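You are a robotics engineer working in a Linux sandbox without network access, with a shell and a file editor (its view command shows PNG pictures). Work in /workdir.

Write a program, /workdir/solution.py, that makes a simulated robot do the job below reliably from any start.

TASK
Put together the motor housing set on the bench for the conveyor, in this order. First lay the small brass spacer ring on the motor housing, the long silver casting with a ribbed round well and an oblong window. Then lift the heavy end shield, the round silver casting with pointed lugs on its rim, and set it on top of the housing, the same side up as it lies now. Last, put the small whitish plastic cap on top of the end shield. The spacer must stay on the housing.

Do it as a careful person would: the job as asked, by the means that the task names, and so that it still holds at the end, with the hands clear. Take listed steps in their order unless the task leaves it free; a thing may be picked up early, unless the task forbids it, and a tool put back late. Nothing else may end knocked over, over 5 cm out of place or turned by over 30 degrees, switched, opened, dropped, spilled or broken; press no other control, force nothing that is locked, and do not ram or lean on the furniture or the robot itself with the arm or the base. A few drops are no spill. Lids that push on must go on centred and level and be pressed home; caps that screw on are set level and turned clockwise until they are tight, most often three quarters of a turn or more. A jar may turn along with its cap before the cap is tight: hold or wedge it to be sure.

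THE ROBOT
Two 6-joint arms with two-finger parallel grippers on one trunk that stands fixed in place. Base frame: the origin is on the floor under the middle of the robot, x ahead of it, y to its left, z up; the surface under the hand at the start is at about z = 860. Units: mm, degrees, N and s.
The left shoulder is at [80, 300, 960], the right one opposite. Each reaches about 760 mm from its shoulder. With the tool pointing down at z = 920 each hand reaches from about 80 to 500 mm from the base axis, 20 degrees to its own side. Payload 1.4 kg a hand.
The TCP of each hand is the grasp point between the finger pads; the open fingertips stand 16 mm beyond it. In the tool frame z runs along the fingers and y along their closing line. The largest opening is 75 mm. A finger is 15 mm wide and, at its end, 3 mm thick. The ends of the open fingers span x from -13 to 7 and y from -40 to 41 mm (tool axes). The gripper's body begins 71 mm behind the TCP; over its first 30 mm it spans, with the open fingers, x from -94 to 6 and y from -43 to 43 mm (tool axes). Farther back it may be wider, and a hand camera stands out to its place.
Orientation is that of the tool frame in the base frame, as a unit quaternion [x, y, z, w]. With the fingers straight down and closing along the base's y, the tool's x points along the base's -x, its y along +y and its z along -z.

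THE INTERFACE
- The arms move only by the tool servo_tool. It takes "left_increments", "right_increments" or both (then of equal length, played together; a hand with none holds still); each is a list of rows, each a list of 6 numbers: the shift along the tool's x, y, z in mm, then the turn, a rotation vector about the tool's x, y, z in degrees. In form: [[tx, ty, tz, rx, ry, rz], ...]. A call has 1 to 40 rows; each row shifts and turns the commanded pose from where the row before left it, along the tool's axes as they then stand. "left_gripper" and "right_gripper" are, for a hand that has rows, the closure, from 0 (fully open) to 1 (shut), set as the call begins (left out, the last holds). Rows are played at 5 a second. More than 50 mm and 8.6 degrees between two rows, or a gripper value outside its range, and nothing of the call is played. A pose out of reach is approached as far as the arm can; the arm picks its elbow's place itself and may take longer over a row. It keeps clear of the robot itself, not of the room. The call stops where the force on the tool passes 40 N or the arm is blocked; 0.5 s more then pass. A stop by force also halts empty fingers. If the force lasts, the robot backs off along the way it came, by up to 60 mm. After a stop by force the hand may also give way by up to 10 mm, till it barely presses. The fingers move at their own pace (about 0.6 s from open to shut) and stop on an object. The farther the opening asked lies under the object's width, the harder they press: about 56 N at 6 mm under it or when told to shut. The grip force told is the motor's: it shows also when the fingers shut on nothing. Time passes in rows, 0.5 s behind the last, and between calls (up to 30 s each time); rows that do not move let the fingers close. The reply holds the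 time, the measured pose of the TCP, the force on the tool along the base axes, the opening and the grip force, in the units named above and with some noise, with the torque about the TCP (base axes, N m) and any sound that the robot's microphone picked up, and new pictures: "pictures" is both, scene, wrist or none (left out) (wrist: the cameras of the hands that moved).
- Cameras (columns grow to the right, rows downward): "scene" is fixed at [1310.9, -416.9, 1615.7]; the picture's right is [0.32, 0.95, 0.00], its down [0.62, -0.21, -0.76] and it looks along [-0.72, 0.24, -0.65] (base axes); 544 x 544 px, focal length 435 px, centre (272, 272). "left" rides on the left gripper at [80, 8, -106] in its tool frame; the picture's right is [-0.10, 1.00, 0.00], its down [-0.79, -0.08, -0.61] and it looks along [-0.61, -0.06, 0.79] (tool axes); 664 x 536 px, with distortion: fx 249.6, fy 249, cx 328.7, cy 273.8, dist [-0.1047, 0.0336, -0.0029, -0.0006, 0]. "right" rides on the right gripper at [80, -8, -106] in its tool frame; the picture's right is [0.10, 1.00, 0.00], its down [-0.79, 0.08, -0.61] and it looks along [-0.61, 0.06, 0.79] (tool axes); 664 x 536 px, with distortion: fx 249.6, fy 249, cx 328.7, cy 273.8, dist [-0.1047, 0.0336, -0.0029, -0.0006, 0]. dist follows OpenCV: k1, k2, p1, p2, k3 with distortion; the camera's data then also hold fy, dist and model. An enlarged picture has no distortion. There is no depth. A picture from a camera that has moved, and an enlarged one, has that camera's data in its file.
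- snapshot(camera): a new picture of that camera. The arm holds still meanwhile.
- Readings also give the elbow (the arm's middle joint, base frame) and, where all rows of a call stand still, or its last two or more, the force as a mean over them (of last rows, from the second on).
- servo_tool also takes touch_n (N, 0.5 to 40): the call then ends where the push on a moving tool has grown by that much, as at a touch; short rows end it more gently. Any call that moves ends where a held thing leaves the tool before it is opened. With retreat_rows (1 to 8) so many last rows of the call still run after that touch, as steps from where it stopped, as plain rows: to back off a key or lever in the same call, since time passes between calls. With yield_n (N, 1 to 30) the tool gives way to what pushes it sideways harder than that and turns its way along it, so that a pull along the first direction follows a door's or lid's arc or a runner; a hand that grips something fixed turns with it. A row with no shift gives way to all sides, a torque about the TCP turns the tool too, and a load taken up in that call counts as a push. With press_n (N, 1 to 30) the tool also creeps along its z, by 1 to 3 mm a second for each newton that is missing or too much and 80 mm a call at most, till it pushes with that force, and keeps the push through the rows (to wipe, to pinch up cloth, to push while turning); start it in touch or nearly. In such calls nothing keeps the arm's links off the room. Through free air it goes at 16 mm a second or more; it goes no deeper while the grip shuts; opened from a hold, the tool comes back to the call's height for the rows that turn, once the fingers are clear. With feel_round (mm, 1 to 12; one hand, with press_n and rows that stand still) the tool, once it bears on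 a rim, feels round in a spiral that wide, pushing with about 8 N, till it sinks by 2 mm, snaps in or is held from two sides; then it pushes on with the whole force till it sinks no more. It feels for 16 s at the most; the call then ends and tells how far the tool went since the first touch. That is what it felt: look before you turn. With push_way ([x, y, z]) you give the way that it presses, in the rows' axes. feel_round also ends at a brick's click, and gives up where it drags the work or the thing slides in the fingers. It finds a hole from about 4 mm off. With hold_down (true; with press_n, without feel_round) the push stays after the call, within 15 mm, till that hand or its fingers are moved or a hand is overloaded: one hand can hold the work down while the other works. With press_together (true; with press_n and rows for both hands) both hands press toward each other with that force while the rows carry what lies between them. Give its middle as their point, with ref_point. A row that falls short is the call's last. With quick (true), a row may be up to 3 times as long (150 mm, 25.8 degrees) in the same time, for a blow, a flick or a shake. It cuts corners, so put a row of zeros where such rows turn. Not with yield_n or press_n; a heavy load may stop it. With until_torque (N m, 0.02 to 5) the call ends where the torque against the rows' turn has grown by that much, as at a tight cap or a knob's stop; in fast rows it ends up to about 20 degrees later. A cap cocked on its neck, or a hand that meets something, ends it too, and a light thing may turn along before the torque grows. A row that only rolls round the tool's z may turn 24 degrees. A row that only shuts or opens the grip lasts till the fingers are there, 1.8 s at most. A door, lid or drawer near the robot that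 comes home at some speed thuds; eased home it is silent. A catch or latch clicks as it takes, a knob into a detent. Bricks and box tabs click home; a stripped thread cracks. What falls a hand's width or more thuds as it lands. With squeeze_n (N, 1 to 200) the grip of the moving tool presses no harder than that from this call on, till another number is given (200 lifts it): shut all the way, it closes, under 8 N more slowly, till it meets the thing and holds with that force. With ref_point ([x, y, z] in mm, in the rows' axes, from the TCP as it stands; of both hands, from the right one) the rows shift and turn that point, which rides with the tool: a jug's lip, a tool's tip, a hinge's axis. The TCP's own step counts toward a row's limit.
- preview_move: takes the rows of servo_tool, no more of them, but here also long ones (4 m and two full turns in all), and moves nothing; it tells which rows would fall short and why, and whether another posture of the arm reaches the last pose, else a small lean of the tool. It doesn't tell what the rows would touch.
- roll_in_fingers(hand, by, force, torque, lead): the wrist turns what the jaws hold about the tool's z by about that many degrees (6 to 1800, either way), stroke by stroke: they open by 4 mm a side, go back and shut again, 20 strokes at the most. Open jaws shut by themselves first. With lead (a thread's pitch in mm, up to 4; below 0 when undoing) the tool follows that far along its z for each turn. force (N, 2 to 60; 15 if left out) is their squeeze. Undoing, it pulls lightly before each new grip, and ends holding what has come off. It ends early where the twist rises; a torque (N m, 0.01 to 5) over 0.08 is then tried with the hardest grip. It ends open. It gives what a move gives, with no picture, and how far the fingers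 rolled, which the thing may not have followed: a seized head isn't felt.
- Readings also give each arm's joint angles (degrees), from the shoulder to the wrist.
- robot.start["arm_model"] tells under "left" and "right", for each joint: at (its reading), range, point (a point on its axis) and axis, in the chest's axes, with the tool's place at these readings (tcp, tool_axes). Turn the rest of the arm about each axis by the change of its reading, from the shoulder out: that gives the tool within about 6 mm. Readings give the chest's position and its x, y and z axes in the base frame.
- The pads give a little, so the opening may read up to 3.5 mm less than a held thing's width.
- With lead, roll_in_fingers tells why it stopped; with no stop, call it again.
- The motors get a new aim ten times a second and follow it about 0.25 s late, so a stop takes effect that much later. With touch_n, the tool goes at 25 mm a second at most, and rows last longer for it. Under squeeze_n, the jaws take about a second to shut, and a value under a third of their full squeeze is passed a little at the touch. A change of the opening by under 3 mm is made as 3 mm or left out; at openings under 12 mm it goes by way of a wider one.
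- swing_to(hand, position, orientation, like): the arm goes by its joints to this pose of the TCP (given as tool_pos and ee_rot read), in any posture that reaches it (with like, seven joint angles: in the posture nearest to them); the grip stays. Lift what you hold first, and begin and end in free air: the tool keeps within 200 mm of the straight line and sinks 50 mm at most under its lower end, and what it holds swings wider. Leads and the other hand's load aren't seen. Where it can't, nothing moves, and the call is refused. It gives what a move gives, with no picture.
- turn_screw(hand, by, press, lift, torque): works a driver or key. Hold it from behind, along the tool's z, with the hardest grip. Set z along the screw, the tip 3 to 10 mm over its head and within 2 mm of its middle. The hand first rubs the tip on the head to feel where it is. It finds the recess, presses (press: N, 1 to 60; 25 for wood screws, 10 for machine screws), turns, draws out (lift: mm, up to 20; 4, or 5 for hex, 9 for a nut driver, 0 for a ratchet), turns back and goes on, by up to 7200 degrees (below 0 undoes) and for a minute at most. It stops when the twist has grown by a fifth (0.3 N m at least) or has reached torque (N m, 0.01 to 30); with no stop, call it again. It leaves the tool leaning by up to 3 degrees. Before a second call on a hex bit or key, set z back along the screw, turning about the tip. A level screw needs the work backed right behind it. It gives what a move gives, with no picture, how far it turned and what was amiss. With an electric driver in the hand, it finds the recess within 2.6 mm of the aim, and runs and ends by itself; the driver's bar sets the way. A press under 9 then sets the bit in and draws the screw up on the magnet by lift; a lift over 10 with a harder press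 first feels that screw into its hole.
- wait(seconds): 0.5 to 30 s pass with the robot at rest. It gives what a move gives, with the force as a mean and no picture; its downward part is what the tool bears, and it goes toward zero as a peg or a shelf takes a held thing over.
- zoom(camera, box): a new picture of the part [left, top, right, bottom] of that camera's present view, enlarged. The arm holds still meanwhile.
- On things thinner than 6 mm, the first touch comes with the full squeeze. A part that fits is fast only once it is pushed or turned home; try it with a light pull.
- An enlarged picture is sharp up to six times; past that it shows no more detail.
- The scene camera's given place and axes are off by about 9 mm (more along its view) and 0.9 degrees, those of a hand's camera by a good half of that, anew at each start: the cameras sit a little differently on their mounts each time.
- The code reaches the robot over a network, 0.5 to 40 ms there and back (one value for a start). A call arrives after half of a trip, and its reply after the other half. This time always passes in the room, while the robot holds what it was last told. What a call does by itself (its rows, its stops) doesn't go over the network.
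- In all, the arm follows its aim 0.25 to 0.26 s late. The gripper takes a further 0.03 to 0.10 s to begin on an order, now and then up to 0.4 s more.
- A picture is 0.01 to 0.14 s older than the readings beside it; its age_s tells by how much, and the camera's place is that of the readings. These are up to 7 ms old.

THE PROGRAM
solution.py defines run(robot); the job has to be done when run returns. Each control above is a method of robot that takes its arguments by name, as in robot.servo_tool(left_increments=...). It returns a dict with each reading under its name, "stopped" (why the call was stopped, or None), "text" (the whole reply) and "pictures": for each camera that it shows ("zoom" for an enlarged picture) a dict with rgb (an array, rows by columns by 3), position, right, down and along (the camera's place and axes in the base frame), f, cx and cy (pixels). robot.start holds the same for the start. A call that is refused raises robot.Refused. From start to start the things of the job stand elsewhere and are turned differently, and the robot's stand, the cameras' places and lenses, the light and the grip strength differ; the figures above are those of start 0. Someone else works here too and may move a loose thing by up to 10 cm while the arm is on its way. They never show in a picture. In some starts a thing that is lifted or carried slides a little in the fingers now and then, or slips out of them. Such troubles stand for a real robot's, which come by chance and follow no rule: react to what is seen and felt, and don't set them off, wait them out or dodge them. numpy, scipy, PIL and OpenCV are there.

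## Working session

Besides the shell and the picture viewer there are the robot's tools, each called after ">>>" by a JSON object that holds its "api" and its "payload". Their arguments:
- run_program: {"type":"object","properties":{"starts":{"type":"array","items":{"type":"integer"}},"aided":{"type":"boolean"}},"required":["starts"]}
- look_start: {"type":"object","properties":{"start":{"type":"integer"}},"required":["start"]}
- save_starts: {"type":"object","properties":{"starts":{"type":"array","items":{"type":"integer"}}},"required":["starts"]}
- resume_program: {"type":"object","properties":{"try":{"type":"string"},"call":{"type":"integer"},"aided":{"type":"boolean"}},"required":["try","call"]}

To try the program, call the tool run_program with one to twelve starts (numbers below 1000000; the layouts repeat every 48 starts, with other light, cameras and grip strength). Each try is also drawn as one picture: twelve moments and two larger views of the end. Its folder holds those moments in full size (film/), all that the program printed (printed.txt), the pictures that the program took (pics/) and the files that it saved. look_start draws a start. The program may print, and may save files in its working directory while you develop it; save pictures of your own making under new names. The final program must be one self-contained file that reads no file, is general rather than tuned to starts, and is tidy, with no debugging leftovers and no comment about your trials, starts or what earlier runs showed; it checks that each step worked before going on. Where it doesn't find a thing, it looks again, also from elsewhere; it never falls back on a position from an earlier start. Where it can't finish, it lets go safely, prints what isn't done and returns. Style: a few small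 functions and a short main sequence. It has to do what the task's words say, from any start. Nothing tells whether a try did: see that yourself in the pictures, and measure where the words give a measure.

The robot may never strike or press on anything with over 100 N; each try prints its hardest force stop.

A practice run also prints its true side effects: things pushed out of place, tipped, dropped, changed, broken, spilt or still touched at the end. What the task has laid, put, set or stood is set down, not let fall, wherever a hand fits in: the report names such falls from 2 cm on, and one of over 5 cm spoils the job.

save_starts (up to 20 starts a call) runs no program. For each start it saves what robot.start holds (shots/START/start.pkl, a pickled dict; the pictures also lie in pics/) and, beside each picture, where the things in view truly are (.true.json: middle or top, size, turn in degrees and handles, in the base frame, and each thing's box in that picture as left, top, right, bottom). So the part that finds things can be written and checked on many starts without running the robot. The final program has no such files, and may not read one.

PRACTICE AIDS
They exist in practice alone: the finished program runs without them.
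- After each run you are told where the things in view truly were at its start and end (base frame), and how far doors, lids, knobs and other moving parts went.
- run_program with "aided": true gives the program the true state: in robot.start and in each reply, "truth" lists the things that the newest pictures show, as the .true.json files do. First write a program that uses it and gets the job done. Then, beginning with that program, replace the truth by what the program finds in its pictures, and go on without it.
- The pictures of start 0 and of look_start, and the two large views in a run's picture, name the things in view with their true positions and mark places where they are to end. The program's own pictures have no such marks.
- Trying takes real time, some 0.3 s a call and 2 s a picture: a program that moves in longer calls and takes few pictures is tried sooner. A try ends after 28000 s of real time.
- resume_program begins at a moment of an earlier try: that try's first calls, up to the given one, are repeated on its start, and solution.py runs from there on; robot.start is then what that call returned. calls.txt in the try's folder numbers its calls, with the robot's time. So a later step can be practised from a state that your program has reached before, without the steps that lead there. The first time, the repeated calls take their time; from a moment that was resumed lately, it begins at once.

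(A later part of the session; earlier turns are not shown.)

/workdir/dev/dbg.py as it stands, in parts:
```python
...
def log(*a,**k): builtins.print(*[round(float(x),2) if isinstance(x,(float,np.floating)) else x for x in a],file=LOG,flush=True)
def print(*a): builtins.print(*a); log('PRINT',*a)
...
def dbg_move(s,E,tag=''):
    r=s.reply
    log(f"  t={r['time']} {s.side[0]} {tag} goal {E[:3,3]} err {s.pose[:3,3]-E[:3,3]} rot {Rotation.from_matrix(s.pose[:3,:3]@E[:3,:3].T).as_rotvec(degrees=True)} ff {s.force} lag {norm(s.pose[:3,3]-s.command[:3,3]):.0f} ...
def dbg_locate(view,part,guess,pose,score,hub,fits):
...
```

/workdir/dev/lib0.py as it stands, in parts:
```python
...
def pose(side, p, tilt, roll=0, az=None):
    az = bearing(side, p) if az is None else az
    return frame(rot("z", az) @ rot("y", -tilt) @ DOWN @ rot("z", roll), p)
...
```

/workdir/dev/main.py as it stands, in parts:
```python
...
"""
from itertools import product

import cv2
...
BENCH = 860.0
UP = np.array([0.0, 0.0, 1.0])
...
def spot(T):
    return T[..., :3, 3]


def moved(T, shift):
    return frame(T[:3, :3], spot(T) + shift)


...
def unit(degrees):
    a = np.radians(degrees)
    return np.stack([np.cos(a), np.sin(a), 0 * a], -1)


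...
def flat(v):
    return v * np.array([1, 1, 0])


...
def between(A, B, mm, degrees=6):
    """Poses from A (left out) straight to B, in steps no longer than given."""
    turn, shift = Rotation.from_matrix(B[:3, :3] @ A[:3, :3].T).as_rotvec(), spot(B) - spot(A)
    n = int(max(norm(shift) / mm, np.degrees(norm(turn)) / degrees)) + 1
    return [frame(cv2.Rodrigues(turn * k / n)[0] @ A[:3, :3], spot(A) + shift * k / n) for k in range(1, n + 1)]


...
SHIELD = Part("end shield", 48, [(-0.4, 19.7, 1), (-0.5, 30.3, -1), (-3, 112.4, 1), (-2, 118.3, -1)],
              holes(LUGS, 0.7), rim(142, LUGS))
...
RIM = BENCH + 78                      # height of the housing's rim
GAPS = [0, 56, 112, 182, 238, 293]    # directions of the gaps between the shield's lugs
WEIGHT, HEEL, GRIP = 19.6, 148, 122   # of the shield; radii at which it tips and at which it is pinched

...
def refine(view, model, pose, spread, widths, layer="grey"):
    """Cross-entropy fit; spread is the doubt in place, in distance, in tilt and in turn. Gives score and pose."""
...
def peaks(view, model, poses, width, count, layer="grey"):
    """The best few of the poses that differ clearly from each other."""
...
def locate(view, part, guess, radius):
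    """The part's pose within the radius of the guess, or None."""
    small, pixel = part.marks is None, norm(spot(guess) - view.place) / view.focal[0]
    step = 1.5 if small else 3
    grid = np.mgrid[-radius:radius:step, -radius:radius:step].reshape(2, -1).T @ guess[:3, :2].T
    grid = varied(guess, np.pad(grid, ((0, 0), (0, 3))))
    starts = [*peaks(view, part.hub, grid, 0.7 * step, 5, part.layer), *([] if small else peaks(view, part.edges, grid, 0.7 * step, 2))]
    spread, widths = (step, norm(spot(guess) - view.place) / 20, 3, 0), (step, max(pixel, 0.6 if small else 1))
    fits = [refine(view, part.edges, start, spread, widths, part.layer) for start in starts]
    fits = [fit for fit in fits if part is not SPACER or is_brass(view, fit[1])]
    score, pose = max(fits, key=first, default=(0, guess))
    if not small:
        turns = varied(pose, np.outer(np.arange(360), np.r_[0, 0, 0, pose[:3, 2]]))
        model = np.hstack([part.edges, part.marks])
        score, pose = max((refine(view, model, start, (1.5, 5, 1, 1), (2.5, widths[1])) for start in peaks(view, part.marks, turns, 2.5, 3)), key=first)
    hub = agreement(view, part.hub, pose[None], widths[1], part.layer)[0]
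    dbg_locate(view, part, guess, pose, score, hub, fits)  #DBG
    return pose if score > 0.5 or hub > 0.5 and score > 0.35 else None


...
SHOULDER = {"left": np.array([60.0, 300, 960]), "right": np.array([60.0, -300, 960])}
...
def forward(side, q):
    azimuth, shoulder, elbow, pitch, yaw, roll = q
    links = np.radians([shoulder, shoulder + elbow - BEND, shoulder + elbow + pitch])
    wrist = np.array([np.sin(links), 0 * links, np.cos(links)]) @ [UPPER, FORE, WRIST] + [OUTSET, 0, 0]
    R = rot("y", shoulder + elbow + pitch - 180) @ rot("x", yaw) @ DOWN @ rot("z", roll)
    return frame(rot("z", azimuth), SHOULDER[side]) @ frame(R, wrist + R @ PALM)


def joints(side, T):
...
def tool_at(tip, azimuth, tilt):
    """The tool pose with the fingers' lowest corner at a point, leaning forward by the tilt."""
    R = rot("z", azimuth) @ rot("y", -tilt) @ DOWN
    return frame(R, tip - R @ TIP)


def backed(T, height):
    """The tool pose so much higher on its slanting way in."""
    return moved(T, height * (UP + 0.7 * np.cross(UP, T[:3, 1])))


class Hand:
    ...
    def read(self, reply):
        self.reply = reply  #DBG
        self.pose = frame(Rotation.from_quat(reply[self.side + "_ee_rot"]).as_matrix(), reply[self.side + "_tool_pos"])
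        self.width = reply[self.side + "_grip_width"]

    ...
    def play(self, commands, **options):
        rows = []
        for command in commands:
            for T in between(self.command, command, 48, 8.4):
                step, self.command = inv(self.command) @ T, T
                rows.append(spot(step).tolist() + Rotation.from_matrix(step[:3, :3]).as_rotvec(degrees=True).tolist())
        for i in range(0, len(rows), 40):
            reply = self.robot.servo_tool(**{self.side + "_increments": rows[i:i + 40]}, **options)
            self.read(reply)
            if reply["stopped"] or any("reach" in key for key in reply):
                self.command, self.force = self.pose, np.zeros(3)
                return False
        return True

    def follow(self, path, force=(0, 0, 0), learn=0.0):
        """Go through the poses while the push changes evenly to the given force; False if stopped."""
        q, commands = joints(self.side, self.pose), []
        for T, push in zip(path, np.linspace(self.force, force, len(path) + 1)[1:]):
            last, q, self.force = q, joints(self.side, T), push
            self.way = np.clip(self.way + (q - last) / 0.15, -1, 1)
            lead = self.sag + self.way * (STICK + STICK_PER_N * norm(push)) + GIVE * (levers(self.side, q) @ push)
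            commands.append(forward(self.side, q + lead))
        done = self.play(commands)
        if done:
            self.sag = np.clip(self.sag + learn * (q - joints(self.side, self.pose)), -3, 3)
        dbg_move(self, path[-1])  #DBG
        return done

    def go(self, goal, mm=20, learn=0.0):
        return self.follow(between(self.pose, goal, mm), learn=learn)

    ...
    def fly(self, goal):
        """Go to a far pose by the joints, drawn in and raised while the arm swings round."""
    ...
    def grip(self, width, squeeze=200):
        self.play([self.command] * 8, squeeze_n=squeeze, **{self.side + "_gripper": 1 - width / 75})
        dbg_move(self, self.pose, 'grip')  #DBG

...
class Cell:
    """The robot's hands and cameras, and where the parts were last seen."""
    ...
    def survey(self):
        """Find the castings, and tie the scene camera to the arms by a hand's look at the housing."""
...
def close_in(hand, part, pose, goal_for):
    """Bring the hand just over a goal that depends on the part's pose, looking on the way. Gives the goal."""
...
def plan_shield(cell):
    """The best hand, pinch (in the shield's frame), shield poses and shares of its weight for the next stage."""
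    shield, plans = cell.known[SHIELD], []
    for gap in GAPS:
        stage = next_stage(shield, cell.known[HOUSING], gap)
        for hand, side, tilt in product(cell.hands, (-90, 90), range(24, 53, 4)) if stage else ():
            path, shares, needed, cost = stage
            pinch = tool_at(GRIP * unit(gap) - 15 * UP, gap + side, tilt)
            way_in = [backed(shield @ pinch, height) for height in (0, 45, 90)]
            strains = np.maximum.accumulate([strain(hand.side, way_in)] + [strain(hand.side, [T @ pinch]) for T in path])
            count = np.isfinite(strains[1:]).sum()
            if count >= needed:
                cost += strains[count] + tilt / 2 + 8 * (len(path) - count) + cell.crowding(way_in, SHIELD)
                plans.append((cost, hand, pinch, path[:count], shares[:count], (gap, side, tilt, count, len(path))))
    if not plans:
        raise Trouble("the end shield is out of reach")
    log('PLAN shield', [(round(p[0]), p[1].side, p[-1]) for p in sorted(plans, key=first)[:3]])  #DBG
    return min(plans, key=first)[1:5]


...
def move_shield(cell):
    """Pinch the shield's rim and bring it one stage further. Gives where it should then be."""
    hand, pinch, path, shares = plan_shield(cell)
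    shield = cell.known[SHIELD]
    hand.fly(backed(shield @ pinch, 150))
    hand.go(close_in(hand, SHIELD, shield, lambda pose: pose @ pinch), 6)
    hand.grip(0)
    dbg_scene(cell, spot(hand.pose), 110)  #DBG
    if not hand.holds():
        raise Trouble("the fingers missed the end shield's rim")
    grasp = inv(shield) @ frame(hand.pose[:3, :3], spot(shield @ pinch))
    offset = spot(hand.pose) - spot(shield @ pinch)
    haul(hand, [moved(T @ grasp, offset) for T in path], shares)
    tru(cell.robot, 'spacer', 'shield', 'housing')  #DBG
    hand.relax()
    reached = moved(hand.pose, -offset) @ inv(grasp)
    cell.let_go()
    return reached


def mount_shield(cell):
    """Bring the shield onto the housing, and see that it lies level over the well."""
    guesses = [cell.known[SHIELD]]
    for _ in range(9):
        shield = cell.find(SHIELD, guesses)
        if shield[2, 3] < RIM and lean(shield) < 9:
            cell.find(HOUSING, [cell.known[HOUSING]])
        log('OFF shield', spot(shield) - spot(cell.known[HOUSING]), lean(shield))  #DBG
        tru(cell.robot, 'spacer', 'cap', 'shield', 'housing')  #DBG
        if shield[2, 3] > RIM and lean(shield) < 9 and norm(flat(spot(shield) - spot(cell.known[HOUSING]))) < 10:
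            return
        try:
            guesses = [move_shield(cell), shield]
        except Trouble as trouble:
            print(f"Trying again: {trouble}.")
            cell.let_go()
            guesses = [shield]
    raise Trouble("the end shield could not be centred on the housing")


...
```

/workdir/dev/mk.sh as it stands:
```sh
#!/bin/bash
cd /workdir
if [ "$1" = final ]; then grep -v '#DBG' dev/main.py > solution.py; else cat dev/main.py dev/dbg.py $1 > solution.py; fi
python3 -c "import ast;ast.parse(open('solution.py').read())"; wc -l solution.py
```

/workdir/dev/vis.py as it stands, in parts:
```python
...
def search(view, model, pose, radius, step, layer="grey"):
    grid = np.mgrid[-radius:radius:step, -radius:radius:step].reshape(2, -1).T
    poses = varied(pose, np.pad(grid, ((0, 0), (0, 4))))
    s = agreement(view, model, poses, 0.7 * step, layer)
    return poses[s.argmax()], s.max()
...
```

>>> {"api": "run_program", "payload": {"starts": [13,28,47,46], "aided": true}}

```text
start 13: the program crashed; ended at 166 s after 109 calls; force stops 0; side effects: end shield is still touched; picture: runs/027_start13/film.png
truly, at the start (base frame, mm): twelve millimetre brass spacer middle [538.0, 296.0, 866.0], turned 79.0 degrees; motor housing middle [519.0, 80.0, 899.0], turned 0.0 degrees; end shield middle [513.0, -350.0, 884.0], turned -144.0 degrees; blanking cap middle [616.0, 294.0, 870.0], turned -120.0 degrees; kitchen scale middle [740.0, 650.0, 869.0], turned -90.0 degrees
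truly, at the end (base frame, mm): twelve millimetre brass spacer middle [538.0, 296.0, 866.0], turned 79.0 degrees; motor housing middle [519.0, 80.0, 899.0], turned 0.0 degrees; end shield middle [520.0, -342.0, 884.0], turned -143.0 degrees; blanking cap middle [616.0, 294.0, 870.0], turned -120.0 degrees; gauge plunger middle [850.0, -420.0, 1006.0], slid to -0.0 (shut 0.0, open 35.0); steel pinion middle [690.0, -650.0, 871.0], turned -90.0 degrees
truly, parts that move: gauge plunger slides from 0 (shut) to 35 (open) mm: -0 at the start, -0 to -0 on the way, -0 at the end; upper bench drawer slides from 0 (shut) to 380 (open) mm: 0 at the start, 0 to 0 on the way, 0 at the end
Traceback (most recent call last):
  File "solution.py", line 838, in run
    G=close_in(hand,SHIELD,shield,lambda p:p@pinch)
  File "solution.py", line 526, in close_in
    hand.hover(backed(goal_for(pose), height))
    ~~~~~~~~~~^^^^^^^^^^^^^^^^^^^^^^^^^^^^^^^^
  File "solution.py", line 371, in hover
    raise Trouble("the arm was stopped on its way")
<run_path>.Trouble: the arm was stopped on its way

start 28: the program ran to its end; ended at 282 s after 172 calls; force stops 0; side effects: none; picture: runs/027_start28/film.png
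truly, at the start (base frame, mm): twelve millimetre brass spacer middle [441.0, 278.0, 866.0], turned 148.0 degrees; motor housing middle [492.0, 77.0, 899.0], turned -3.0 degrees; end shield middle [521.0, -310.0, 884.0], turned 178.0 degrees; blanking cap middle [674.0, 322.0, 870.0], turned -150.0 degrees; kitchen scale middle [740.0, 550.0, 869.0], turned -90.0 degrees
truly, at the end (base frame, mm): twelve millimetre brass spacer middle [441.0, 278.0, 866.0], turned 148.0 degrees; motor housing middle [492.0, 77.0, 899.0], turned -3.0 degrees; end shield middle [523.0, -313.0, 884.0], turned 178.0 degrees; blanking cap middle [674.0, 322.0, 870.0], turned -150.0 degrees
truly, parts that move: gauge plunger slides from 0 (shut) to 35 (open) mm: -0 at the start, -0 to -0 on the way, -0 at the end

start 47: the program ran to its end; ended at 280 s after 175 calls; force stops 0; side effects: none; picture: runs/027_start47/film.png
truly, at the start (base frame, mm): twelve millimetre brass spacer middle [389.0, 252.0, 866.0], turned -175.0 degrees; motor housing middle [507.0, -53.0, 899.0], turned 177.0 degrees; end shield middle [514.0, -460.0, 884.0], turned 14.0 degrees; blanking cap middle [614.0, 263.0, 870.0], turned -71.0 degrees; kitchen scale tare button middle [604.0, 495.0, 879.0], slid to -0.0 (shut 0.0, open 2.0); ball bearing middle [709.0, 328.0, 872.0], turned -90.0 degrees; ball bearing middle [709.0, 233.0, 872.0], turned -70.0 degrees; bearing tray middle [751.0, 280.0, 877.0], turned -90.0 degrees
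truly, at the end (base frame, mm): twelve millimetre brass spacer middle [389.0, 252.0, 866.0], turned -175.0 degrees; motor housing middle [507.0, -53.0, 899.0], turned 177.0 degrees; end shield middle [523.0, -464.0, 884.0], turned 15.0 degrees; blanking cap middle [614.0, 263.0, 870.0], turned -71.0 degrees
truly, parts that move: kitchen scale tare button slides from 0 (shut) to 2 (open) mm: -0 at the start, -0 to -0 on the way, -0 at the end; gauge plunger slides from 0 (shut) to 35 (open) mm: -0 at the start, -0 to -0 on the way, -0 at the end

start 46: the program ran to its end; ended at 274 s after 167 calls; force stops 1, the hardest at 40 N; side effects: none; picture: runs/027_start46/film.png
truly, at the start (base frame, mm): twelve millimetre brass spacer middle [518.0, 291.0, 866.0], turned 74.0 degrees; motor housing middle [622.0, -19.0, 899.0], turned -177.0 degrees; end shield middle [492.0, -391.0, 884.0], turned 170.0 degrees; blanking cap middle [689.0, 193.0, 870.0], turned 101.0 degrees; kitchen scale middle [690.0, 600.0, 869.0], turned -90.0 degrees
truly, at the end (base frame, mm): twelve millimetre brass spacer middle [518.0, 291.0, 866.0], turned 74.0 degrees; motor housing middle [622.0, -19.0, 899.0], turned -177.0 degrees; end shield middle [494.0, -397.0, 884.0], turned 170.0 degrees; blanking cap middle [689.0, 193.0, 870.0], turned 101.0 degrees; gauge plunger middle [800.0, -470.0, 1006.0], slid to -0.0 (shut 0.0, open 35.0)
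truly, parts that move: gauge plunger slides from 0 (shut) to 35 (open) mm: -0 at the start, -0 to -0 on the way, -0 at the end
```

```bash
cd /workdir; grep -hE "GAP|RES|STOP|ODD" runs/027_start*/log.txt | cut -c1-260; tail -12 runs/027_start13/log.txt | cut -c1-260
```

```text
GAP 0 31.2 90 24
   RES gap 0 tilt 24 asked -15 reached -14.05 after -14.75 w 33.2
   RES gap 0 tilt 24 asked -20 reached -19.05 after -18.95 w 34.6
   RES gap 0 tilt 24 asked -25 reached -19.65 after -19.45 w 34.6
   RES gap 0 tilt 24 asked -30 reached -20.05 after -19.85 w 34.8
   RES gap 0 tilt 24 asked -37 reached -20.75 after -20.15 w 34.8
   RES gap 0 tilt 24 asked -45 reached -21.35 after -21.35 w 35.1
  t=73.4 r grip goal [ 417.5 -421.7  909.1] err [0. 0. 0.] rot [0. 0. 0.] ff [0. 0. 0.] lag 0 F [0.6, 1.1, 0.6] w 74.5 g 0.0  ODD row 1 (row 1: the arm can't take that pose from this posture; short by 0.0 mm and 3.0 degrees)
GAP 56 32 90 32
   RES gap 56 tilt 32 asked -15 reached -21.65 after -20.75 w 54.3
   RES gap 56 tilt 32 asked -20 reached -21.25 after -20.95 w 55.4
   RES gap 56 tilt 32 asked -25 reached -20.55 after -20.95 w 55.6
   RES gap 56 tilt 32 asked -30 reached -20.85 after -21.25 w 55.9
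   RES gap 56 tilt 32 asked -37 reached -21.45 after -21.95 w 56.2
   RES gap 56 tilt 32 asked -45 reached -22.05 after -22.55 w 56.2
GAP 112 inf -90 24
GAP 182 60.62 -90 52
  t=165.5 r  goal [ 595.1 -438.9  947.8] err [-53.9 150.8 -34.7] rot [ 2.2  2.8 81.2] ff [0. 0. 0.] lag 0 F [8.0, 3.6, 3.4] w 74.8 g 0.1  ODD row 6 (row 6: joint 4 at its end (1 is at the shoulder); short by 17.0 mm and 6.0 degrees)
GAP 0 inf -90 24
GAP 56 28 90 28
   RES gap 56 tilt 28 asked -15 reached -3.3 after -3.6 w 0.0
   RES gap 56 tilt 28 asked -20 reached -1.8 after -3.7 w 0.0
   RES gap 56 tilt 28 asked -25 reached -1.5 after -3.6 w 0.0
   RES gap 56 tilt 28 asked -30 reached -2.2 after -4.0 w 0.0
   RES gap 56 tilt 28 asked -37 reached -2.7 after -4.1 w 0.0
   RES gap 56 tilt 28 asked -45 reached -3.3 after -4.7 w 0.0
GAP 112 36 90 36
   RES gap 112 tilt 36 asked -15 reached -13.31 after -13.31 w 34.1
   RES gap 112 tilt 36 asked -20 reached -19.51 after -19.31 w 34.1
   RES gap 112 tilt 36 asked -25 reached -20.51 after -20.71 w 34.3
   RES gap 112 tilt 36 asked -30 reached -20.21 after -21.11 w 35.0
   RES gap 112 tilt 36 asked -37 reached -21.11 after -21.41 w 35.5
   RES gap 112 tilt 36 asked -45 reached -21.71 after -21.81 w 36.0
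GAP 182 inf -90 24
GAP 238 47.78 -90 44
   RES gap 238 tilt 44 asked -15 reached -14.01 after -13.71 w 43.2
   RES gap 238 tilt 44 asked -20 reached -17.81 after -17.71 w 44.4
   RES gap 238 tilt 44 asked -25 reached -18.41 after -18.41 w 44.9
   RES gap 238 tilt 44 asked -30 reached -18.71 after -19.01 w 45.1
   RES gap 238 tilt 44 asked -37 reached -18.51 after -18.91 w 46.8
   RES gap 238 tilt 44 asked -45 reached -18.11 after -19.31 w 48.0
GAP 293 25.58 -90 24
   RES gap 293 tilt 24 asked -15 reached -15.2 after -15.2 w 34.1
   RES gap 293 tilt 24 asked -20 reached -19.3 after -19.2 w 34.6
   RES gap 293 tilt 24 asked -25 reached -19.6 after -19.7 w 33.8
   RES gap 293 tilt 24 asked -30 reached -20.2 after -20.2 w 33.8
   RES gap 293 tilt 24 asked -37 reached -20.6 after -20.3 w 33.4
  t=270.7 r grip goal [ 483.1 -186.1  912.6] err [0. 0. 0.] rot [0. 0. 0.] ff [0. 0. 0.] lag 0 F [1.1, 0.9, 0.6] w 74.9 g 0.0  ODD row 1 (row 1: the arm can't take that pose from this posture; short by 0.0 mm and 3.0 degrees)
   RES gap 293 tilt 24 asked -45 reached -23.1 after -22.6 w 38.4
GAP 0 inf -90 24
GAP 56 27.62 90 24
   RES gap 56 tilt 24 asked -15 reached -1.85 after -2.05 w 0.0
   RES gap 56 tilt 24 asked -20 reached -0.65 after -2.25 w 0.0
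   RES gap 56 tilt 24 asked -25 reached -0.75 after -2.55 w 0.0
   RES gap 56 tilt 24 asked -30 reached -0.85 after -2.65 w 0.0
   RES gap 56 tilt 24 asked -37 reached -1.65 after -3.05 w 0.0
  t=83.9 r grip goal [ 427.7 -494.6  925. ] err [0. 0. 0.] rot [0. 0. 0.] ff [0. 0. 0.] lag 0 F [1.6, -1.4, 0.1] w 9.5 g 0.1 STOP stopped in row 1 (right hand): the force on the tool passed its limit at 40 N (the readings are from after the stop); the commande
   RES gap 56 tilt 24 asked -45 reached -1.85 after -0.75 w 9.5
GAP 112 36.05 90 36
   RES gap 112 tilt 36 asked -15 reached -14.81 after -14.31 w 33.7
   RES gap 112 tilt 36 asked -20 reached -18.21 after -18.31 w 33.5
   RES gap 112 tilt 36 asked -25 reached -18.91 after -18.91 w 34.2
   RES gap 112 tilt 36 asked -30 reached -19.51 after -19.51 w 34.6
   RES gap 112 tilt 36 asked -37 reached -19.41 after -19.91 w 35.0
   RES gap 112 tilt 36 asked -45 reached -19.91 after -20.11 w 35.5
GAP 182 inf -90 24
GAP 238 43.14 -90 40
   RES gap 238 tilt 40 asked -15 reached -16.46 after -16.36 w 43.6
   RES gap 238 tilt 40 asked -20 reached -17.16 after -16.66 w 44.6
   RES gap 238 tilt 40 asked -25 reached -17.66 after -17.56 w 44.9
   RES gap 238 tilt 40 asked -30 reached -17.76 after -18.06 w 45.0
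   RES gap 238 tilt 40 asked -37 reached -18.46 after -18.36 w 45.6
   RES gap 238 tilt 40 asked -45 reached -19.26 after -19.16 w 45.9
GAP 293 25.48 -90 24
   RES gap 293 tilt 24 asked -15 reached -14.92 after -14.72 w 34.1
   RES gap 293 tilt 24 asked -20 reached -17.82 after -17.62 w 33.8
   RES gap 293 tilt 24 asked -25 reached -18.12 after -18.32 w 33.5
   RES gap 293 tilt 24 asked -30 reached -18.62 after -18.52 w 33.5
   RES gap 293 tilt 24 asked -37 reached -19.22 after -19.02 w 33.5
   RES gap 293 tilt 24 asked -45 reached -20.02 after -19.62 w 33.7
GAP 0 inf -90 24
GAP 56 28 -90 28
   RES gap 56 tilt 28 asked -15 reached -12.21 after -12.41 w 54.6
   RES gap 56 tilt 28 asked -20 reached -18.21 after -17.81 w 54.9
   RES gap 56 tilt 28 asked -25 reached -19.01 after -18.81 w 54.6
   RES gap 56 tilt 28 asked -30 reached -19.41 after -19.21 w 54.9
   RES gap 56 tilt 28 asked -37 reached -20.21 after -19.61 w 54.2
   RES gap 56 tilt 28 asked -45 reached -20.51 after -19.91 w 54.2
GAP 112 35.8 -90 24
   RES gap 112 tilt 24 asked -15 reached -13.46 after -13.96 w 32.9
   RES gap 112 tilt 24 asked -20 reached -16.66 after -17.06 w 33.6
   RES gap 112 tilt 24 asked -25 reached -18.46 after -17.96 w 34.6
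   RES gap 112 tilt 24 asked -30 reached -18.66 after -18.26 w 35.0
   RES gap 112 tilt 24 asked -37 reached -19.16 after -18.76 w 34.3
   RES gap 112 tilt 24 asked -45 reached -19.76 after -19.26 w 33.6
GAP 182 34.36 90 24
   RES gap 182 tilt 24 asked -15 reached -14.75 after -15.25 w 36.8
   RES gap 182 tilt 24 asked -20 reached -18.45 after -18.35 w 37.8
   RES gap 182 tilt 24 asked -25 reached -18.95 after -18.85 w 38.1
   RES gap 182 tilt 24 asked -30 reached -18.95 after -18.85 w 37.8
   RES gap 182 tilt 24 asked -37 reached -19.85 after -19.95 w 37.8
   RES gap 182 tilt 24 asked -45 reached -20.05 after -20.55 w 37.1
GAP 238 29.98 90 28
   RES gap 238 tilt 28 asked -15 reached -11.6 after -12.6 w 40.9
   RES gap 238 tilt 28 asked -20 reached -16.7 after -16.5 w 41.3
   RES gap 238 tilt 28 asked -25 reached -17.0 after -17.0 w 40.6
   RES gap 238 tilt 28 asked -30 reached -18.4 after -17.7 w 40.6
   RES gap 238 tilt 28 asked -37 reached -19.0 after -18.3 w 39.9
   RES gap 238 tilt 28 asked -45 reached -19.2 after -19.2 w 39.9
GAP 293 inf -90 24
 LOC end shield from [1374. -554. 1981.] at [ 506.6 -349.1  889.4] d [-13.7   8.7 -18.6] lean 0.81 yaw -142.21 score 0.72 hub 0.77 [0.77, 0.16, 0.18, 0.16, 0.16, 0.77, 0.16]
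GAP 112 inf -90 24
  t=153.8 r  goal [ 295.1 -300.  1166.8] err [ -2.    1.  -35.9] rot [0.1 3.3 0.4] ff [0. 0. 0.] lag 34 F [-1.6, 0.4, -6.6] w 75.1 g 0.0 
 LOC end shield from [1374. -554. 1981.] at [ 506.9 -349.1  889.8] d [-14.4   3.4 -18.2] lean 0.78 yaw -142.23 score 0.72 hub 0.78 [0.77, 0.15, 0.19, 0.08, 0.07, 0.77, 0.19]
GAP 182 60.62 -90 52
  t=158.0 r  goal [ 541.3 -188.1 1057.7] err [ -6.7  -2.5 -43.6] rot [-0.9  3.2 -0. ] ff [0. 0. 0.] lag 28 F [-3.6, -2.3, -0.5] w 75.1 g 0.0 
  t=159.3 r  goal [ 571.8 -222.4  993.9] err [ -3.5  -3.5 -39.3] rot [-1.1  2.7 -0. ] ff [0. 0. 0.] lag 27 F [6.6, 4.0, 1.8] w 75.1 g 0.1 
  t=160.2 r  goal [ 571.8 -222.4  993.9] err [ -5.3  -2.1 -38.6] rot [-1.1  2.7 -0.1] ff [0. 0. 0.] lag 37 F [9.7, 5.3, 1.6] w 75.1 g 0.0 
  t=161.1 r  goal [ 571.8 -222.4  993.9] err [ -6.   -1.2 -33.9] rot [-0.8  2.5 -0.2] ff [0. 0. 0.] lag 34 F [-4.7, -3.3, -2.4] w 75.1 g 0.1 
  t=162.1 r  goal [ 571.8 -222.4  993.9] err [ -6.3  -1.3 -34.4] rot [-0.9  2.5  0. ] ff [0. 0. 0.] lag 35 F [1.5, 0.7, -0.7] w 75.1 g 0.1 
 LOC end shield from [ 484. -131.  972.] at [ 519.  -336.9  908.2] d [-2.4 15.7  0.2] lean 0.63 yaw 108.15 score 0.37 hub 0.66 [0.5, 0.14, 0.5, 0.14, 0.21, 0.5, 0.5]
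  t=165.5 r  goal [ 595.1 -438.9  947.8] err [-53.9 150.8 -34.7] rot [ 2.2  2.8 81.2] ff [0. 0. 0.] lag 0 F [8.0, 3.6, 3.4] w 74.8 g 0.1  ODD row 6 (row 6: joint 4 at its end (1 is at the shoulder); short by 17.0 mm and 6.0 degrees)
```

```bash
cd /workdir; cat > dev/x1.py <<'E'
def run(robot):
    cell = Cell(robot); hand = cell.hands[0]
    for opt in ({'yield_n':30},{'quick':True},{'touch_n':40},{'until_torque':5}):
        r,az,tilt=560,8,35
        P=flat(SHOULDER['left'])+unit(az)*r+UP*BENCH
        T=tool_at(P,az,tilt)
        hand.fly(backed(T,80)); hand.grip(0); hand.go(moved(T,-UP*8),6)
        c0=hand.command; q0=joints('left',c0)
        def cmd(k): return forward('left',q0+np.array([0,k/22,k/22,k/12,0,0]))
        for k in range(20,170,10):
            try: ok=hand.play([cmd(k)]*6,**opt)
            except robot.Refused as e: log('refused',e); break
            C=cmd(k)
            log(opt,k,hand.reply['time'],'lag',norm(spot(C)-spot(hand.pose)),'rot',np.degrees(Rotation.from_matrix(C[:3,:3]@hand.pose[:3,:3].T).magnitude()),'dq',joints('left',C)-joints('left',hand.pose),hand.reply['left_contact_force'],hand.reply['stopped'] or '')
            if k==60: log(hand.reply['text'])
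            if not ok: break
        hand.go(backed(T,80),10); log('after',spot(hand.pose)-spot(backed(T,80))); hand.command=hand.pose
E
dev/mk.sh dev/x1.py
```

```text
845 solution.py
```

>>> {"api": "run_program", "payload": {"starts": [47], "aided": true}}

```text
start 47: the program ran to its end; ended at 135 s after 67 calls; force stops 0; side effects: none; picture: runs/028_start47/film.png
truly, at the start (base frame, mm): twelve millimetre brass spacer middle [389.0, 252.0, 866.0], turned -175.0 degrees; motor housing middle [507.0, -53.0, 899.0], turned 177.0 degrees; end shield middle [514.0, -460.0, 884.0], turned 14.0 degrees; blanking cap middle [614.0, 263.0, 870.0], turned -71.0 degrees; kitchen scale tare button middle [604.0, 495.0, 879.0], slid to -0.0 (shut 0.0, open 2.0); ball bearing middle [709.0, 328.0, 872.0], turned -90.0 degrees; ball bearing middle [709.0, 233.0, 872.0], turned -70.0 degrees; bearing tray middle [751.0, 280.0, 877.0], turned -90.0 degrees
truly, at the end (base frame, mm): twelve millimetre brass spacer middle [389.0, 252.0, 866.0], turned -175.0 degrees; motor housing middle [507.0, -53.0, 899.0], turned 177.0 degrees; end shield middle [514.0, -460.0, 884.0], turned 14.0 degrees; blanking cap middle [614.0, 263.0, 870.0], turned -71.0 degrees; kitchen scale tare button middle [604.0, 495.0, 879.0], slid to -0.0 (shut 0.0, open 2.0); ball bearing middle [709.0, 328.0, 872.0], turned -90.0 degrees; ball bearing middle [709.0, 233.0, 872.0], turned -70.0 degrees; bearing tray middle [751.0, 280.0, 877.0], turned -90.0 degrees; kitchen scale middle [690.0, 550.0, 869.0], turned -90.0 degrees; ball bearing middle [792.0, 328.0, 872.0], turned -50.0 degrees; heater start button middle [880.0, 460.0, 926.0], slid to -0.0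 (shut 0.0, open 4.0)
truly, parts that move: kitchen scale tare button slides from 0 (shut) to 2 (open) mm: -0 at the start, -0 to -0 on the way, -0 at the end; heater start button slides from 0 (shut) to 4 (open) mm: -0 at the start, -0 to -0 on the way, -0 at the end
```

```bash
cd /workdir; cut -c1-300 runs/028_start47/log.txt | grep -v "^  t="
```

```text
{'yield_n': 30} 20 11.0 lag 29.21 rot 3.65 dq [-0.   2.6  0.5  0.6  0.1  0.1] [0.7, 0.2, 8.1] 
{'yield_n': 30} 30 12.8 lag 38.55 rot 5.25 dq [-0.1  2.9  1.1  1.2  0.1  0. ] [-3.7, -0.5, 7.6] 
{'yield_n': 30} 40 14.5 lag 48.1 rot 6.89 dq [-0.   3.3  1.6  1.9 -0.1  0. ] [-5.7, -1.3, 8.4] 
{'yield_n': 30} 50 16.2 lag 57.61 rot 8.63 dq [-0.1  3.8  2.   2.9  0.1  0. ] [-0.6, -0.4, 10.4] 
{'yield_n': 30} 60 18.0 lag 66.83 rot 10.38 dq [-0.   4.3  2.2  3.9 -0.1  0. ] [-2.4, -1.0, 10.9] 
time: 18.0
left_tool_pos: [607.6, 377.8, 876.1]
left_ee_rot: [-0.069, 0.951, 0.022, 0.301]
left_contact_force: [-2.4, -1.0, 10.9]
left_mean force: [-2.54, -0.39, 11.31]
left_ft_torque: [0.03, 0.04, 0.0]
left_grip_width: 0.0
left_grip_force: 38.8
left_joint angles: [-8.1, 44.2, 0.0, 71.2, 29.5, 90.1, 0.2]
left_elbow: [262.0, 328.9, 1148.9]
right_tool_pos: [305.9, -298.9, 884.3]
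right_ee_rot: [-0.007, 1.0, 0.0, 0.001]
right_contact_force: [0.0, 0.1, 0.0]
right_mean force: [-0.07, -0.04, -0.05]
right_ft_torque: [0.01, 0.0, -0.01]
right_grip_width: 74.9
right_grip_force: 0.1
right_joint angles: [0.3, 8.0, 0.0, 118.3, 53.6, 90.0, -0.5]
right_elbow: [116.8, -300.0, 1221.0]
left joints allow a turn about the tool's z of: [120.0, -120.0]
chest position: [-0.3, -0.1, 960.0]
chest axes: [[1.0, 0.0, 0.0003], [0.0, 1.0, 0.0002], [-0.0003, -0.0002, 1.0]]
{'yield_n': 30} 70 19.7 lag 76.11 rot 12.11 dq [-0.   4.8  2.5  4.8  0.1 -0.1] [-2.4, -0.4, 12.0] 
{'yield_n': 30} 80 21.5 lag 85.6 rot 13.86 dq [-0.   5.2  2.9  5.8 -0.1  0. ] [0.4, 0.7, 15.3] 
{'yield_n': 30} 90 23.2 lag 94.7 rot 15.5 dq [-0.   5.7  3.3  6.5 -0.  -0.1] [-0.5, -0.2, 15.3] 
{'yield_n': 30} 100 25.0 lag 103.21 rot 17.13 dq [-0.1  6.2  3.4  7.4 -0.1 -0. ] [-2.1, -0.7, 15.7] 
{'yield_n': 30} 110 26.7 lag 111.88 rot 18.62 dq [-0.1  6.6  4.   8.  -0.1 -0. ] [-2.2, 0.1, 16.5] 
{'yield_n': 30} 120 28.5 lag 120.83 rot 20.36 dq [-0.   7.1  4.4  8.9 -0.1  0. ] [-2.7, -0.4, 17.7] 
{'yield_n': 30} 130 30.2 lag 129.29 rot 21.99 dq [-0.1  7.5  4.7  9.8 -0.1 -0. ] [-1.1, -0.2, 20.8] 
{'yield_n': 30} 140 32.5 lag 149.05 rot 25.77 dq [-0.   8.4  5.4 12.  -0.1  0. ] [0.4, -0.5, 0.8] stopped in row 6 (left hand): the arm was blocked (hand on something outside); the commanded pose is now the measured one
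after [-6.7 -0.6 -9.1]
{'quick': True} 20 44.0 lag 30.47 rot 3.46 dq [ 0.1  3.4 -0.4  0.4 -0.  -0.3] [-0.2, 0.9, 6.6] 
{'quick': True} 30 45.8 lag 39.34 rot 5.07 dq [ 0.1  3.8  0.2  1.1 -0.2 -0.3] [-2.6, 0.4, 7.1] 
{'quick': True} 40 47.5 lag 48.64 rot 6.79 dq [ 0.1  4.2  0.5  2.  -0.1 -0.2] [-2.6, -0.3, 8.7] 
{'quick': True} 50 49.2 lag 57.93 rot 8.42 dq [ 0.   4.6  1.1  2.7 -0.1 -0.2] [-4.8, -0.7, 9.7] 
{'quick': True} 60 51.0 lag 67.21 rot 10.06 dq [ 0.   5.   1.6  3.4 -0.1 -0.2] [-5.0, -1.3, 9.2] 
time: 51.0
left_tool_pos: [605.6, 378.2, 876.3]
left_ee_rot: [-0.069, 0.951, 0.021, 0.3]
left_contact_force: [-5.0, -1.3, 9.2]
left_mean force: [-2.87, -0.79, 9.73]
left_ft_torque: [0.03, -0.05, 0.04]
left_grip_width: 0.0
left_grip_force: 38.5
left_joint angles: [-8.2, 43.8, 0.0, 71.9, 29.3, 90.0, 0.1]
left_elbow: [261.0, 328.9, 1150.9]
right_tool_pos: [305.9, -299.0, 884.3]
right_ee_rot: [-0.007, 1.0, 0.0, 0.001]
right_contact_force: [-0.5, 0.3, -0.7]
right_mean force: [0.06, 0.05, 0.23]
right_ft_torque: [0.0, 0.01, 0.01]
right_grip_width: 74.9
right_grip_force: 0.0
right_joint angles: [0.3, 8.0, 0.0, 118.3, 53.6, 90.0, -0.5]
right_elbow: [116.8, -300.0, 1221.0]
left joints allow a turn about the tool's z of: [120.0, -120.0]
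chest position: [-0.3, -0.1, 960.0]
chest axes: [[1.0, 0.0, 0.0002], [0.0, 1.0, 0.0001], [-0.0002, -0.0001, 1.0]]
stops so far: 1
{'quick': True} 70 52.7 lag 76.52 rot 11.8 dq [-0.   5.4  2.   4.4 -0.  -0.2] [1.7, -1.1, 11.4] 
{'quick': True} 80 54.5 lag 85.71 rot 13.77 dq [ 0.1  6.1  1.8  5.8 -0.2 -0.3] [1.5, -0.5, 13.7] 
{'quick': True} 90 56.2 lag 94.5 rot 15.3 dq [ 0.1  6.5  2.4  6.4 -0.2 -0.2] [-2.5, -1.2, 14.6] 
{'quick': True} 100 58.0 lag 103.44 rot 16.78 dq [ 0.1  6.8  3.1  6.9 -0.1 -0.3] [-2.0, -1.5, 16.3] 
{'quick': True} 110 59.7 lag 111.85 rot 18.41 dq [ 0.1  7.3  3.3  7.8 -0.1 -0.3] [-2.4, 0.0, 16.5] 
{'quick': True} 120 61.5 lag 120.69 rot 20.16 dq [ 0.1  7.9  3.5  8.8 -0.2 -0.2] [0.6, -0.6, 19.1] 
{'quick': True} 130 63.2 lag 129.46 rot 21.89 dq [ 0.   8.4  3.8  9.7 -0.1 -0.2] [-1.5, -0.4, 18.7] 
{'quick': True} 140 65.5 lag 149.37 rot 26.04 dq [ 0.1  9.4  3.9 12.7 -0.  -0.3] [2.0, 0.1, 1.5] stopped in row 6 (left hand): the arm was blocked (hand on something outside); the commanded pose is now the measured one
after [ -5.1  -0.2 -14.3]
{'touch_n': 40} 20 77.6 lag 34.25 rot 3.75 dq [ 0.1  3.9 -0.4  0.3  0.3  0.2] [-5.8, -0.8, 4.6] 
{'touch_n': 40} 30 79.6 lag 43.05 rot 5.48 dq [0.  4.3 0.  1.2 0.3 0.2] [-2.2, -0.9, 6.7] 
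{'touch_n': 40} 40 81.5 lag 52.17 rot 7.22 dq [0.  4.7 0.4 2.1 0.3 0.2] [-0.2, -1.3, 7.9] 
{'touch_n': 40} 50 83.5 lag 61.56 rot 9.22 dq [-0.1  5.5  0.1  3.6  0.4  0. ] [-5.0, -1.3, 6.9] 
{'touch_n': 40} 60 85.5 lag 70.78 rot 10.71 dq [-0.   5.8  0.9  4.   0.2  0.1] [-1.7, -0.3, 9.3] 
time: 85.5
left_tool_pos: [605.3, 379.0, 876.5]
left_ee_rot: [-0.068, 0.951, 0.023, 0.302]
left_contact_force: [-1.7, -0.3, 9.3]
left_mean force: [-2.32, -0.71, 9.59]
left_ft_torque: [0.01, -0.01, 0.02]
left_grip_width: 0.0
left_grip_force: 38.3
left_joint angles: [-8.2, 43.4, 0.0, 72.7, 28.5, 90.1, -0.1]
left_elbow: [258.9, 329.1, 1152.0]
right_tool_pos: [305.9, -299.0, 884.3]
right_ee_rot: [-0.007, 1.0, 0.0, 0.001]
right_contact_force: [-0.1, -0.4, 0.3]
right_mean force: [-0.11, -0.21, 0.02]
right_ft_torque: [-0.01, -0.02, -0.04]
right_grip_width: 74.9
right_grip_force: 0.0
right_joint angles: [0.3, 8.0, 0.0, 118.3, 53.6, 90.0, -0.5]
right_elbow: [116.8, -300.0, 1221.0]
left joints allow a turn about the tool's z of: [120.0, -120.0]
chest position: [-0.3, -0.1, 960.0]
chest axes: [[1.0, 0.0, 0.0002], [0.0, 1.0, 0.0001], [-0.0002, -0.0001, 1.0]]
stops so far: 2
{'touch_n': 40} 70 87.4 lag 79.74 rot 12.45 dq [0.1 6.2 1.2 5.  0.2 0.1] [-1.6, -0.6, 12.2] 
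{'touch_n': 40} 80 89.3 lag 88.73 rot 14.19 dq [0.  6.8 1.4 6.  0.2 0.1] [-3.3, -0.6, 11.9] 
{'touch_n': 40} 90 91.3 lag 97.63 rot 15.71 dq [-0.   7.1  2.   6.6  0.2  0.1] [-2.4, -1.0, 13.3] 
{'touch_n': 40} 100 93.2 lag 106.53 rot 17.46 dq [0.  7.6 2.3 7.6 0.2 0.1] [-0.3, -0.3, 15.8] 
{'touch_n': 40} 110 95.2 lag 115.18 rot 18.95 dq [0.1 8.  2.8 8.1 0.2 0.1] [-0.4, 0.3, 16.7] 
{'touch_n': 40} 120 97.1 lag 123.9 rot 20.58 dq [0.  8.4 3.3 8.9 0.2 0. ] [-2.8, -0.9, 17.5] 
{'touch_n': 40} 130 99.0 lag 131.0 rot 22.43 dq [ 0.   9.2  2.8 10.5  0.2  0. ] [0.4, -0.2, 19.2] 
{'touch_n': 40} 140 101.5 lag 152.22 rot 26.35 dq [ 0.  10.   3.8 12.6  0.4  0. ] [1.1, 0.0, 1.7] stopped in row 6 (left hand): the arm was blocked (hand on something outside); the commanded pose is now the measured one
after [ -4.8  -0.1 -16.7]
{'until_torque': 5} 20 113.2 lag 35.39 rot 4.28 dq [-0.1  3.3  0.5  0.6 -0.2  0.1] [2.9, -0.6, 7.5] 
{'until_torque': 5} 30 115.0 lag 44.6 rot 5.91 dq [-0.1  3.6  1.   1.3 -0.1 -0. ] [-1.4, -0.2, 7.9] 
{'until_torque': 5} 40 116.7 lag 54.1 rot 7.65 dq [-0.1  4.1  1.3  2.2 -0.1  0.1] [-0.7, -0.3, 7.9] 
{'until_torque': 5} 50 118.4 lag 63.6 rot 9.39 dq [-0.2  4.6  1.6  3.1 -0.1  0.1] [0.8, -0.1, 9.0] 
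{'until_torque': 5} 60 120.2 lag 72.85 rot 11.13 dq [-0.2  5.1  1.9  4.1 -0.1  0.1] [3.4, 0.3, 11.6] 
time: 120.2
left_tool_pos: [610.1, 380.0, 876.4]
left_ee_rot: [-0.068, 0.949, 0.022, 0.306]
left_contact_force: [3.4, 0.3, 11.6]
left_mean force: [3.29, -0.26, 11.83]
left_ft_torque: [0.05, 0.06, 0.08]
left_grip_width: 0.0
left_grip_force: 38.3
left_joint angles: [-8.3, 44.3, 0.0, 71.3, 28.7, 89.9, -0.1]
left_elbow: [262.2, 329.1, 1148.9]
right_tool_pos: [305.9, -299.0, 884.3]
right_ee_rot: [-0.007, 1.0, 0.0, 0.001]
right_contact_force: [0.0, 0.4, 1.4]
right_mean force: [-0.06, 0.29, 0.03]
right_ft_torque: [-0.01, -0.01, -0.03]
right_grip_width: 74.9
right_grip_force: 0.1
right_joint angles: [0.3, 8.0, 0.0, 118.3, 53.6, 90.0, -0.5]
right_elbow: [116.8, -300.0, 1221.0]
left joints allow a turn about the tool's z of: [120.0, -120.0]
chest position: [-0.4, -0.1, 960.0]
chest axes: [[1.0, 0.0, 0.0003], [0.0, 1.0, 0.0002], [-0.0003, -0.0002, 1.0]]
stops so far: 3
{'until_torque': 5} 70 121.9 lag 82.03 rot 12.99 dq [-0.1  5.7  1.9  5.4 -0.2 -0. ] [1.5, -0.8, 11.4] 
{'until_torque': 5} 80 123.7 lag 90.89 rot 14.62 dq [-0.1  6.2  2.3  6.2 -0.1 -0. ] [-1.8, -0.7, 11.9] 
{'until_torque': 5} 90 125.4 lag 99.78 rot 16.22 dq [-0.1  6.6  2.7  6.9 -0.2  0.1] [1.1, 1.0, 14.0] 
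{'until_torque': 5} 100 127.2 lag 108.46 rot 17.85 dq [-0.2  7.1  3.   7.8 -0.1  0. ] [-3.1, -0.6, 14.6] 
{'until_torque': 5} 110 128.9 lag 117.52 rot 19.84 dq [-0.2  7.8  2.8  9.3 -0.1  0. ] [0.5, -0.5, 17.0] 
{'until_torque': 5} 120 130.7 lag 126.3 rot 21.7 dq [-0.1  8.4  2.8 10.5 -0.3  0.1] [0.3, 0.6, 17.7] 
{'until_torque': 5} 130 132.9 lag 144.93 rot 25.15 dq [-0.   9.1  3.6 12.4 -0.2  0.1] [-0.7, -0.3, 1.2] stopped in row 6 (left hand): the arm was blocked (hand on something outside); the commanded pose is now the measured one
after [ -3.5  -0.7 -14.2]
```

```bash
cd /workdir; python3 - <<'E'
import re
p='dev/main.py'; s=open(p).read()
def rep(a,b,n=1):
    global s
    assert s.count(a)>=1,a
    s=s.replace(a,b) if n==0 else s.replace(a,b,n)
rep('''GAPS = [0, 56, 112, 182, 238, 293]    # directions of the gaps between the shield's lugs
WEIGHT, HEEL, GRIP = 19.6, 148, 122   # of the shield; radii at which it tips and at which it is pinched''',
'''GAPS = {0: 127, 56: 138, 112: 127, 182: 129, 238: 132, 293: 127}   # where the shield's rim can be pinched: direction, radius
WEIGHT, HEEL, GRIP = 19.6, 148, 128   # of the shield; radii at which it tips and at which it is pinched''')
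rep('''pinch = tool_at(GRIP * unit(gap) - 15 * UP, gap + side, tilt)''','''pinch = tool_at(GAPS[gap] * unit(gap) - 18 * UP, gap + side, tilt)''')
rep('''    hand.go(close_in(hand, SHIELD, shield, lambda pose: pose @ pinch), 6)
''','''    hand.go(moved(close_in(hand, SHIELD, shield, lambda pose: pose @ pinch), -6 * UP), 6)
''')
rep('''        score, pose = max((refine(view, model, start, (1.5, 5, 1, 1), (2.5, widths[1])) for start in peaks(view, part.marks, turns, 2.5, 3)), key=first)
''','''        starts = [*peaks(view, part.marks, turns, 2.5, 3), *peaks(view, part.marks, turns[np.r_[-10:10]], 2.5, 1)]
        score, pose = max((refine(view, model, start, (1.5, 5, 1, 1), (2.5, widths[1])) for start in starts), key=first)
''')
rep('''        rows = []
        for command in commands:
            for T in between(self.command, command, 48, 8.4):
                step, self.command = inv(self.command) @ T, T
                rows.append(spot(step).tolist() + Rotation.from_matrix(step[:3, :3]).as_rotvec(degrees=True).tolist())
        for i in range(0, len(rows), 40):
            reply = self.robot.servo_tool(**{self.side + "_increments": rows[i:i + 40]}, **options)
            self.read(reply)
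            if reply["stopped"] or any("reach" in key for key in reply):
                self.command, self.force = self.pose, np.zeros(3)
                return False
        return True
''','''        poses = [self.command] + [T for a, b in zip([self.command, *commands], commands) for T in between(a, b, 48, 8.4)]
        steps = inv(poses[:-1]) @ poses[1:]
        rows = np.hstack([spot(steps), Rotation.from_matrix(steps[:, :3, :3]).as_rotvec(degrees=True)]).tolist()
        for i in range(0, len(rows), 40):
            reply = self.robot.servo_tool(**{self.side + "_increments": rows[i:i + 40]}, **options)
            self.read(reply)
            short = re.search(r"out of reach.*?row (\\d+)", reply["text"])
            if reply["stopped"]:
                self.command, self.force = self.pose, np.zeros(3)
            else:
                self.command = poses[i + int(short[1]) if short else min(i + 40, len(rows))]
            if reply["stopped"] or short:
                return False
        return True
''')
rep('''from itertools import product
''','''import re
from itertools import product
''')
rep('''        if done:
            self.sag = np.clip(self.sag + learn * (q - joints(self.side, self.pose)), -3, 3)
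''','''        if done and learn and norm(spot(self.pose) - spot(path[-1])) > 15:
            self.command = forward(self.side, joints(self.side, self.pose) + lead)
        elif done:
            self.sag = np.clip(self.sag + learn * (q - joints(self.side, self.pose)), -3, 3)
''')
open(p,'w').write(s)
p='dev/dbg.py'; s=open(p).read()
rep('''lag {norm(s.pose[:3,3]-s.command[:3,3]):.0f} F''','''lag {norm(s.pose[:3,3]-s.command[:3,3]):.0f} dq {joints(s.side,s.command)-joints(s.side,s.pose)} F''')
open(p,'w').write(s)
E
cat > dev/x3.py <<'E'
def run(robot):
    cell = Cell(robot); cell.survey()
    try: mount_shield(cell)
    except Trouble as t: print(t)
E
sed -i 's/for _ in range(9):/for _ in range(4):/' dev/main.py; dev/mk.sh dev/x3.py
```

```text
838 solution.py
```

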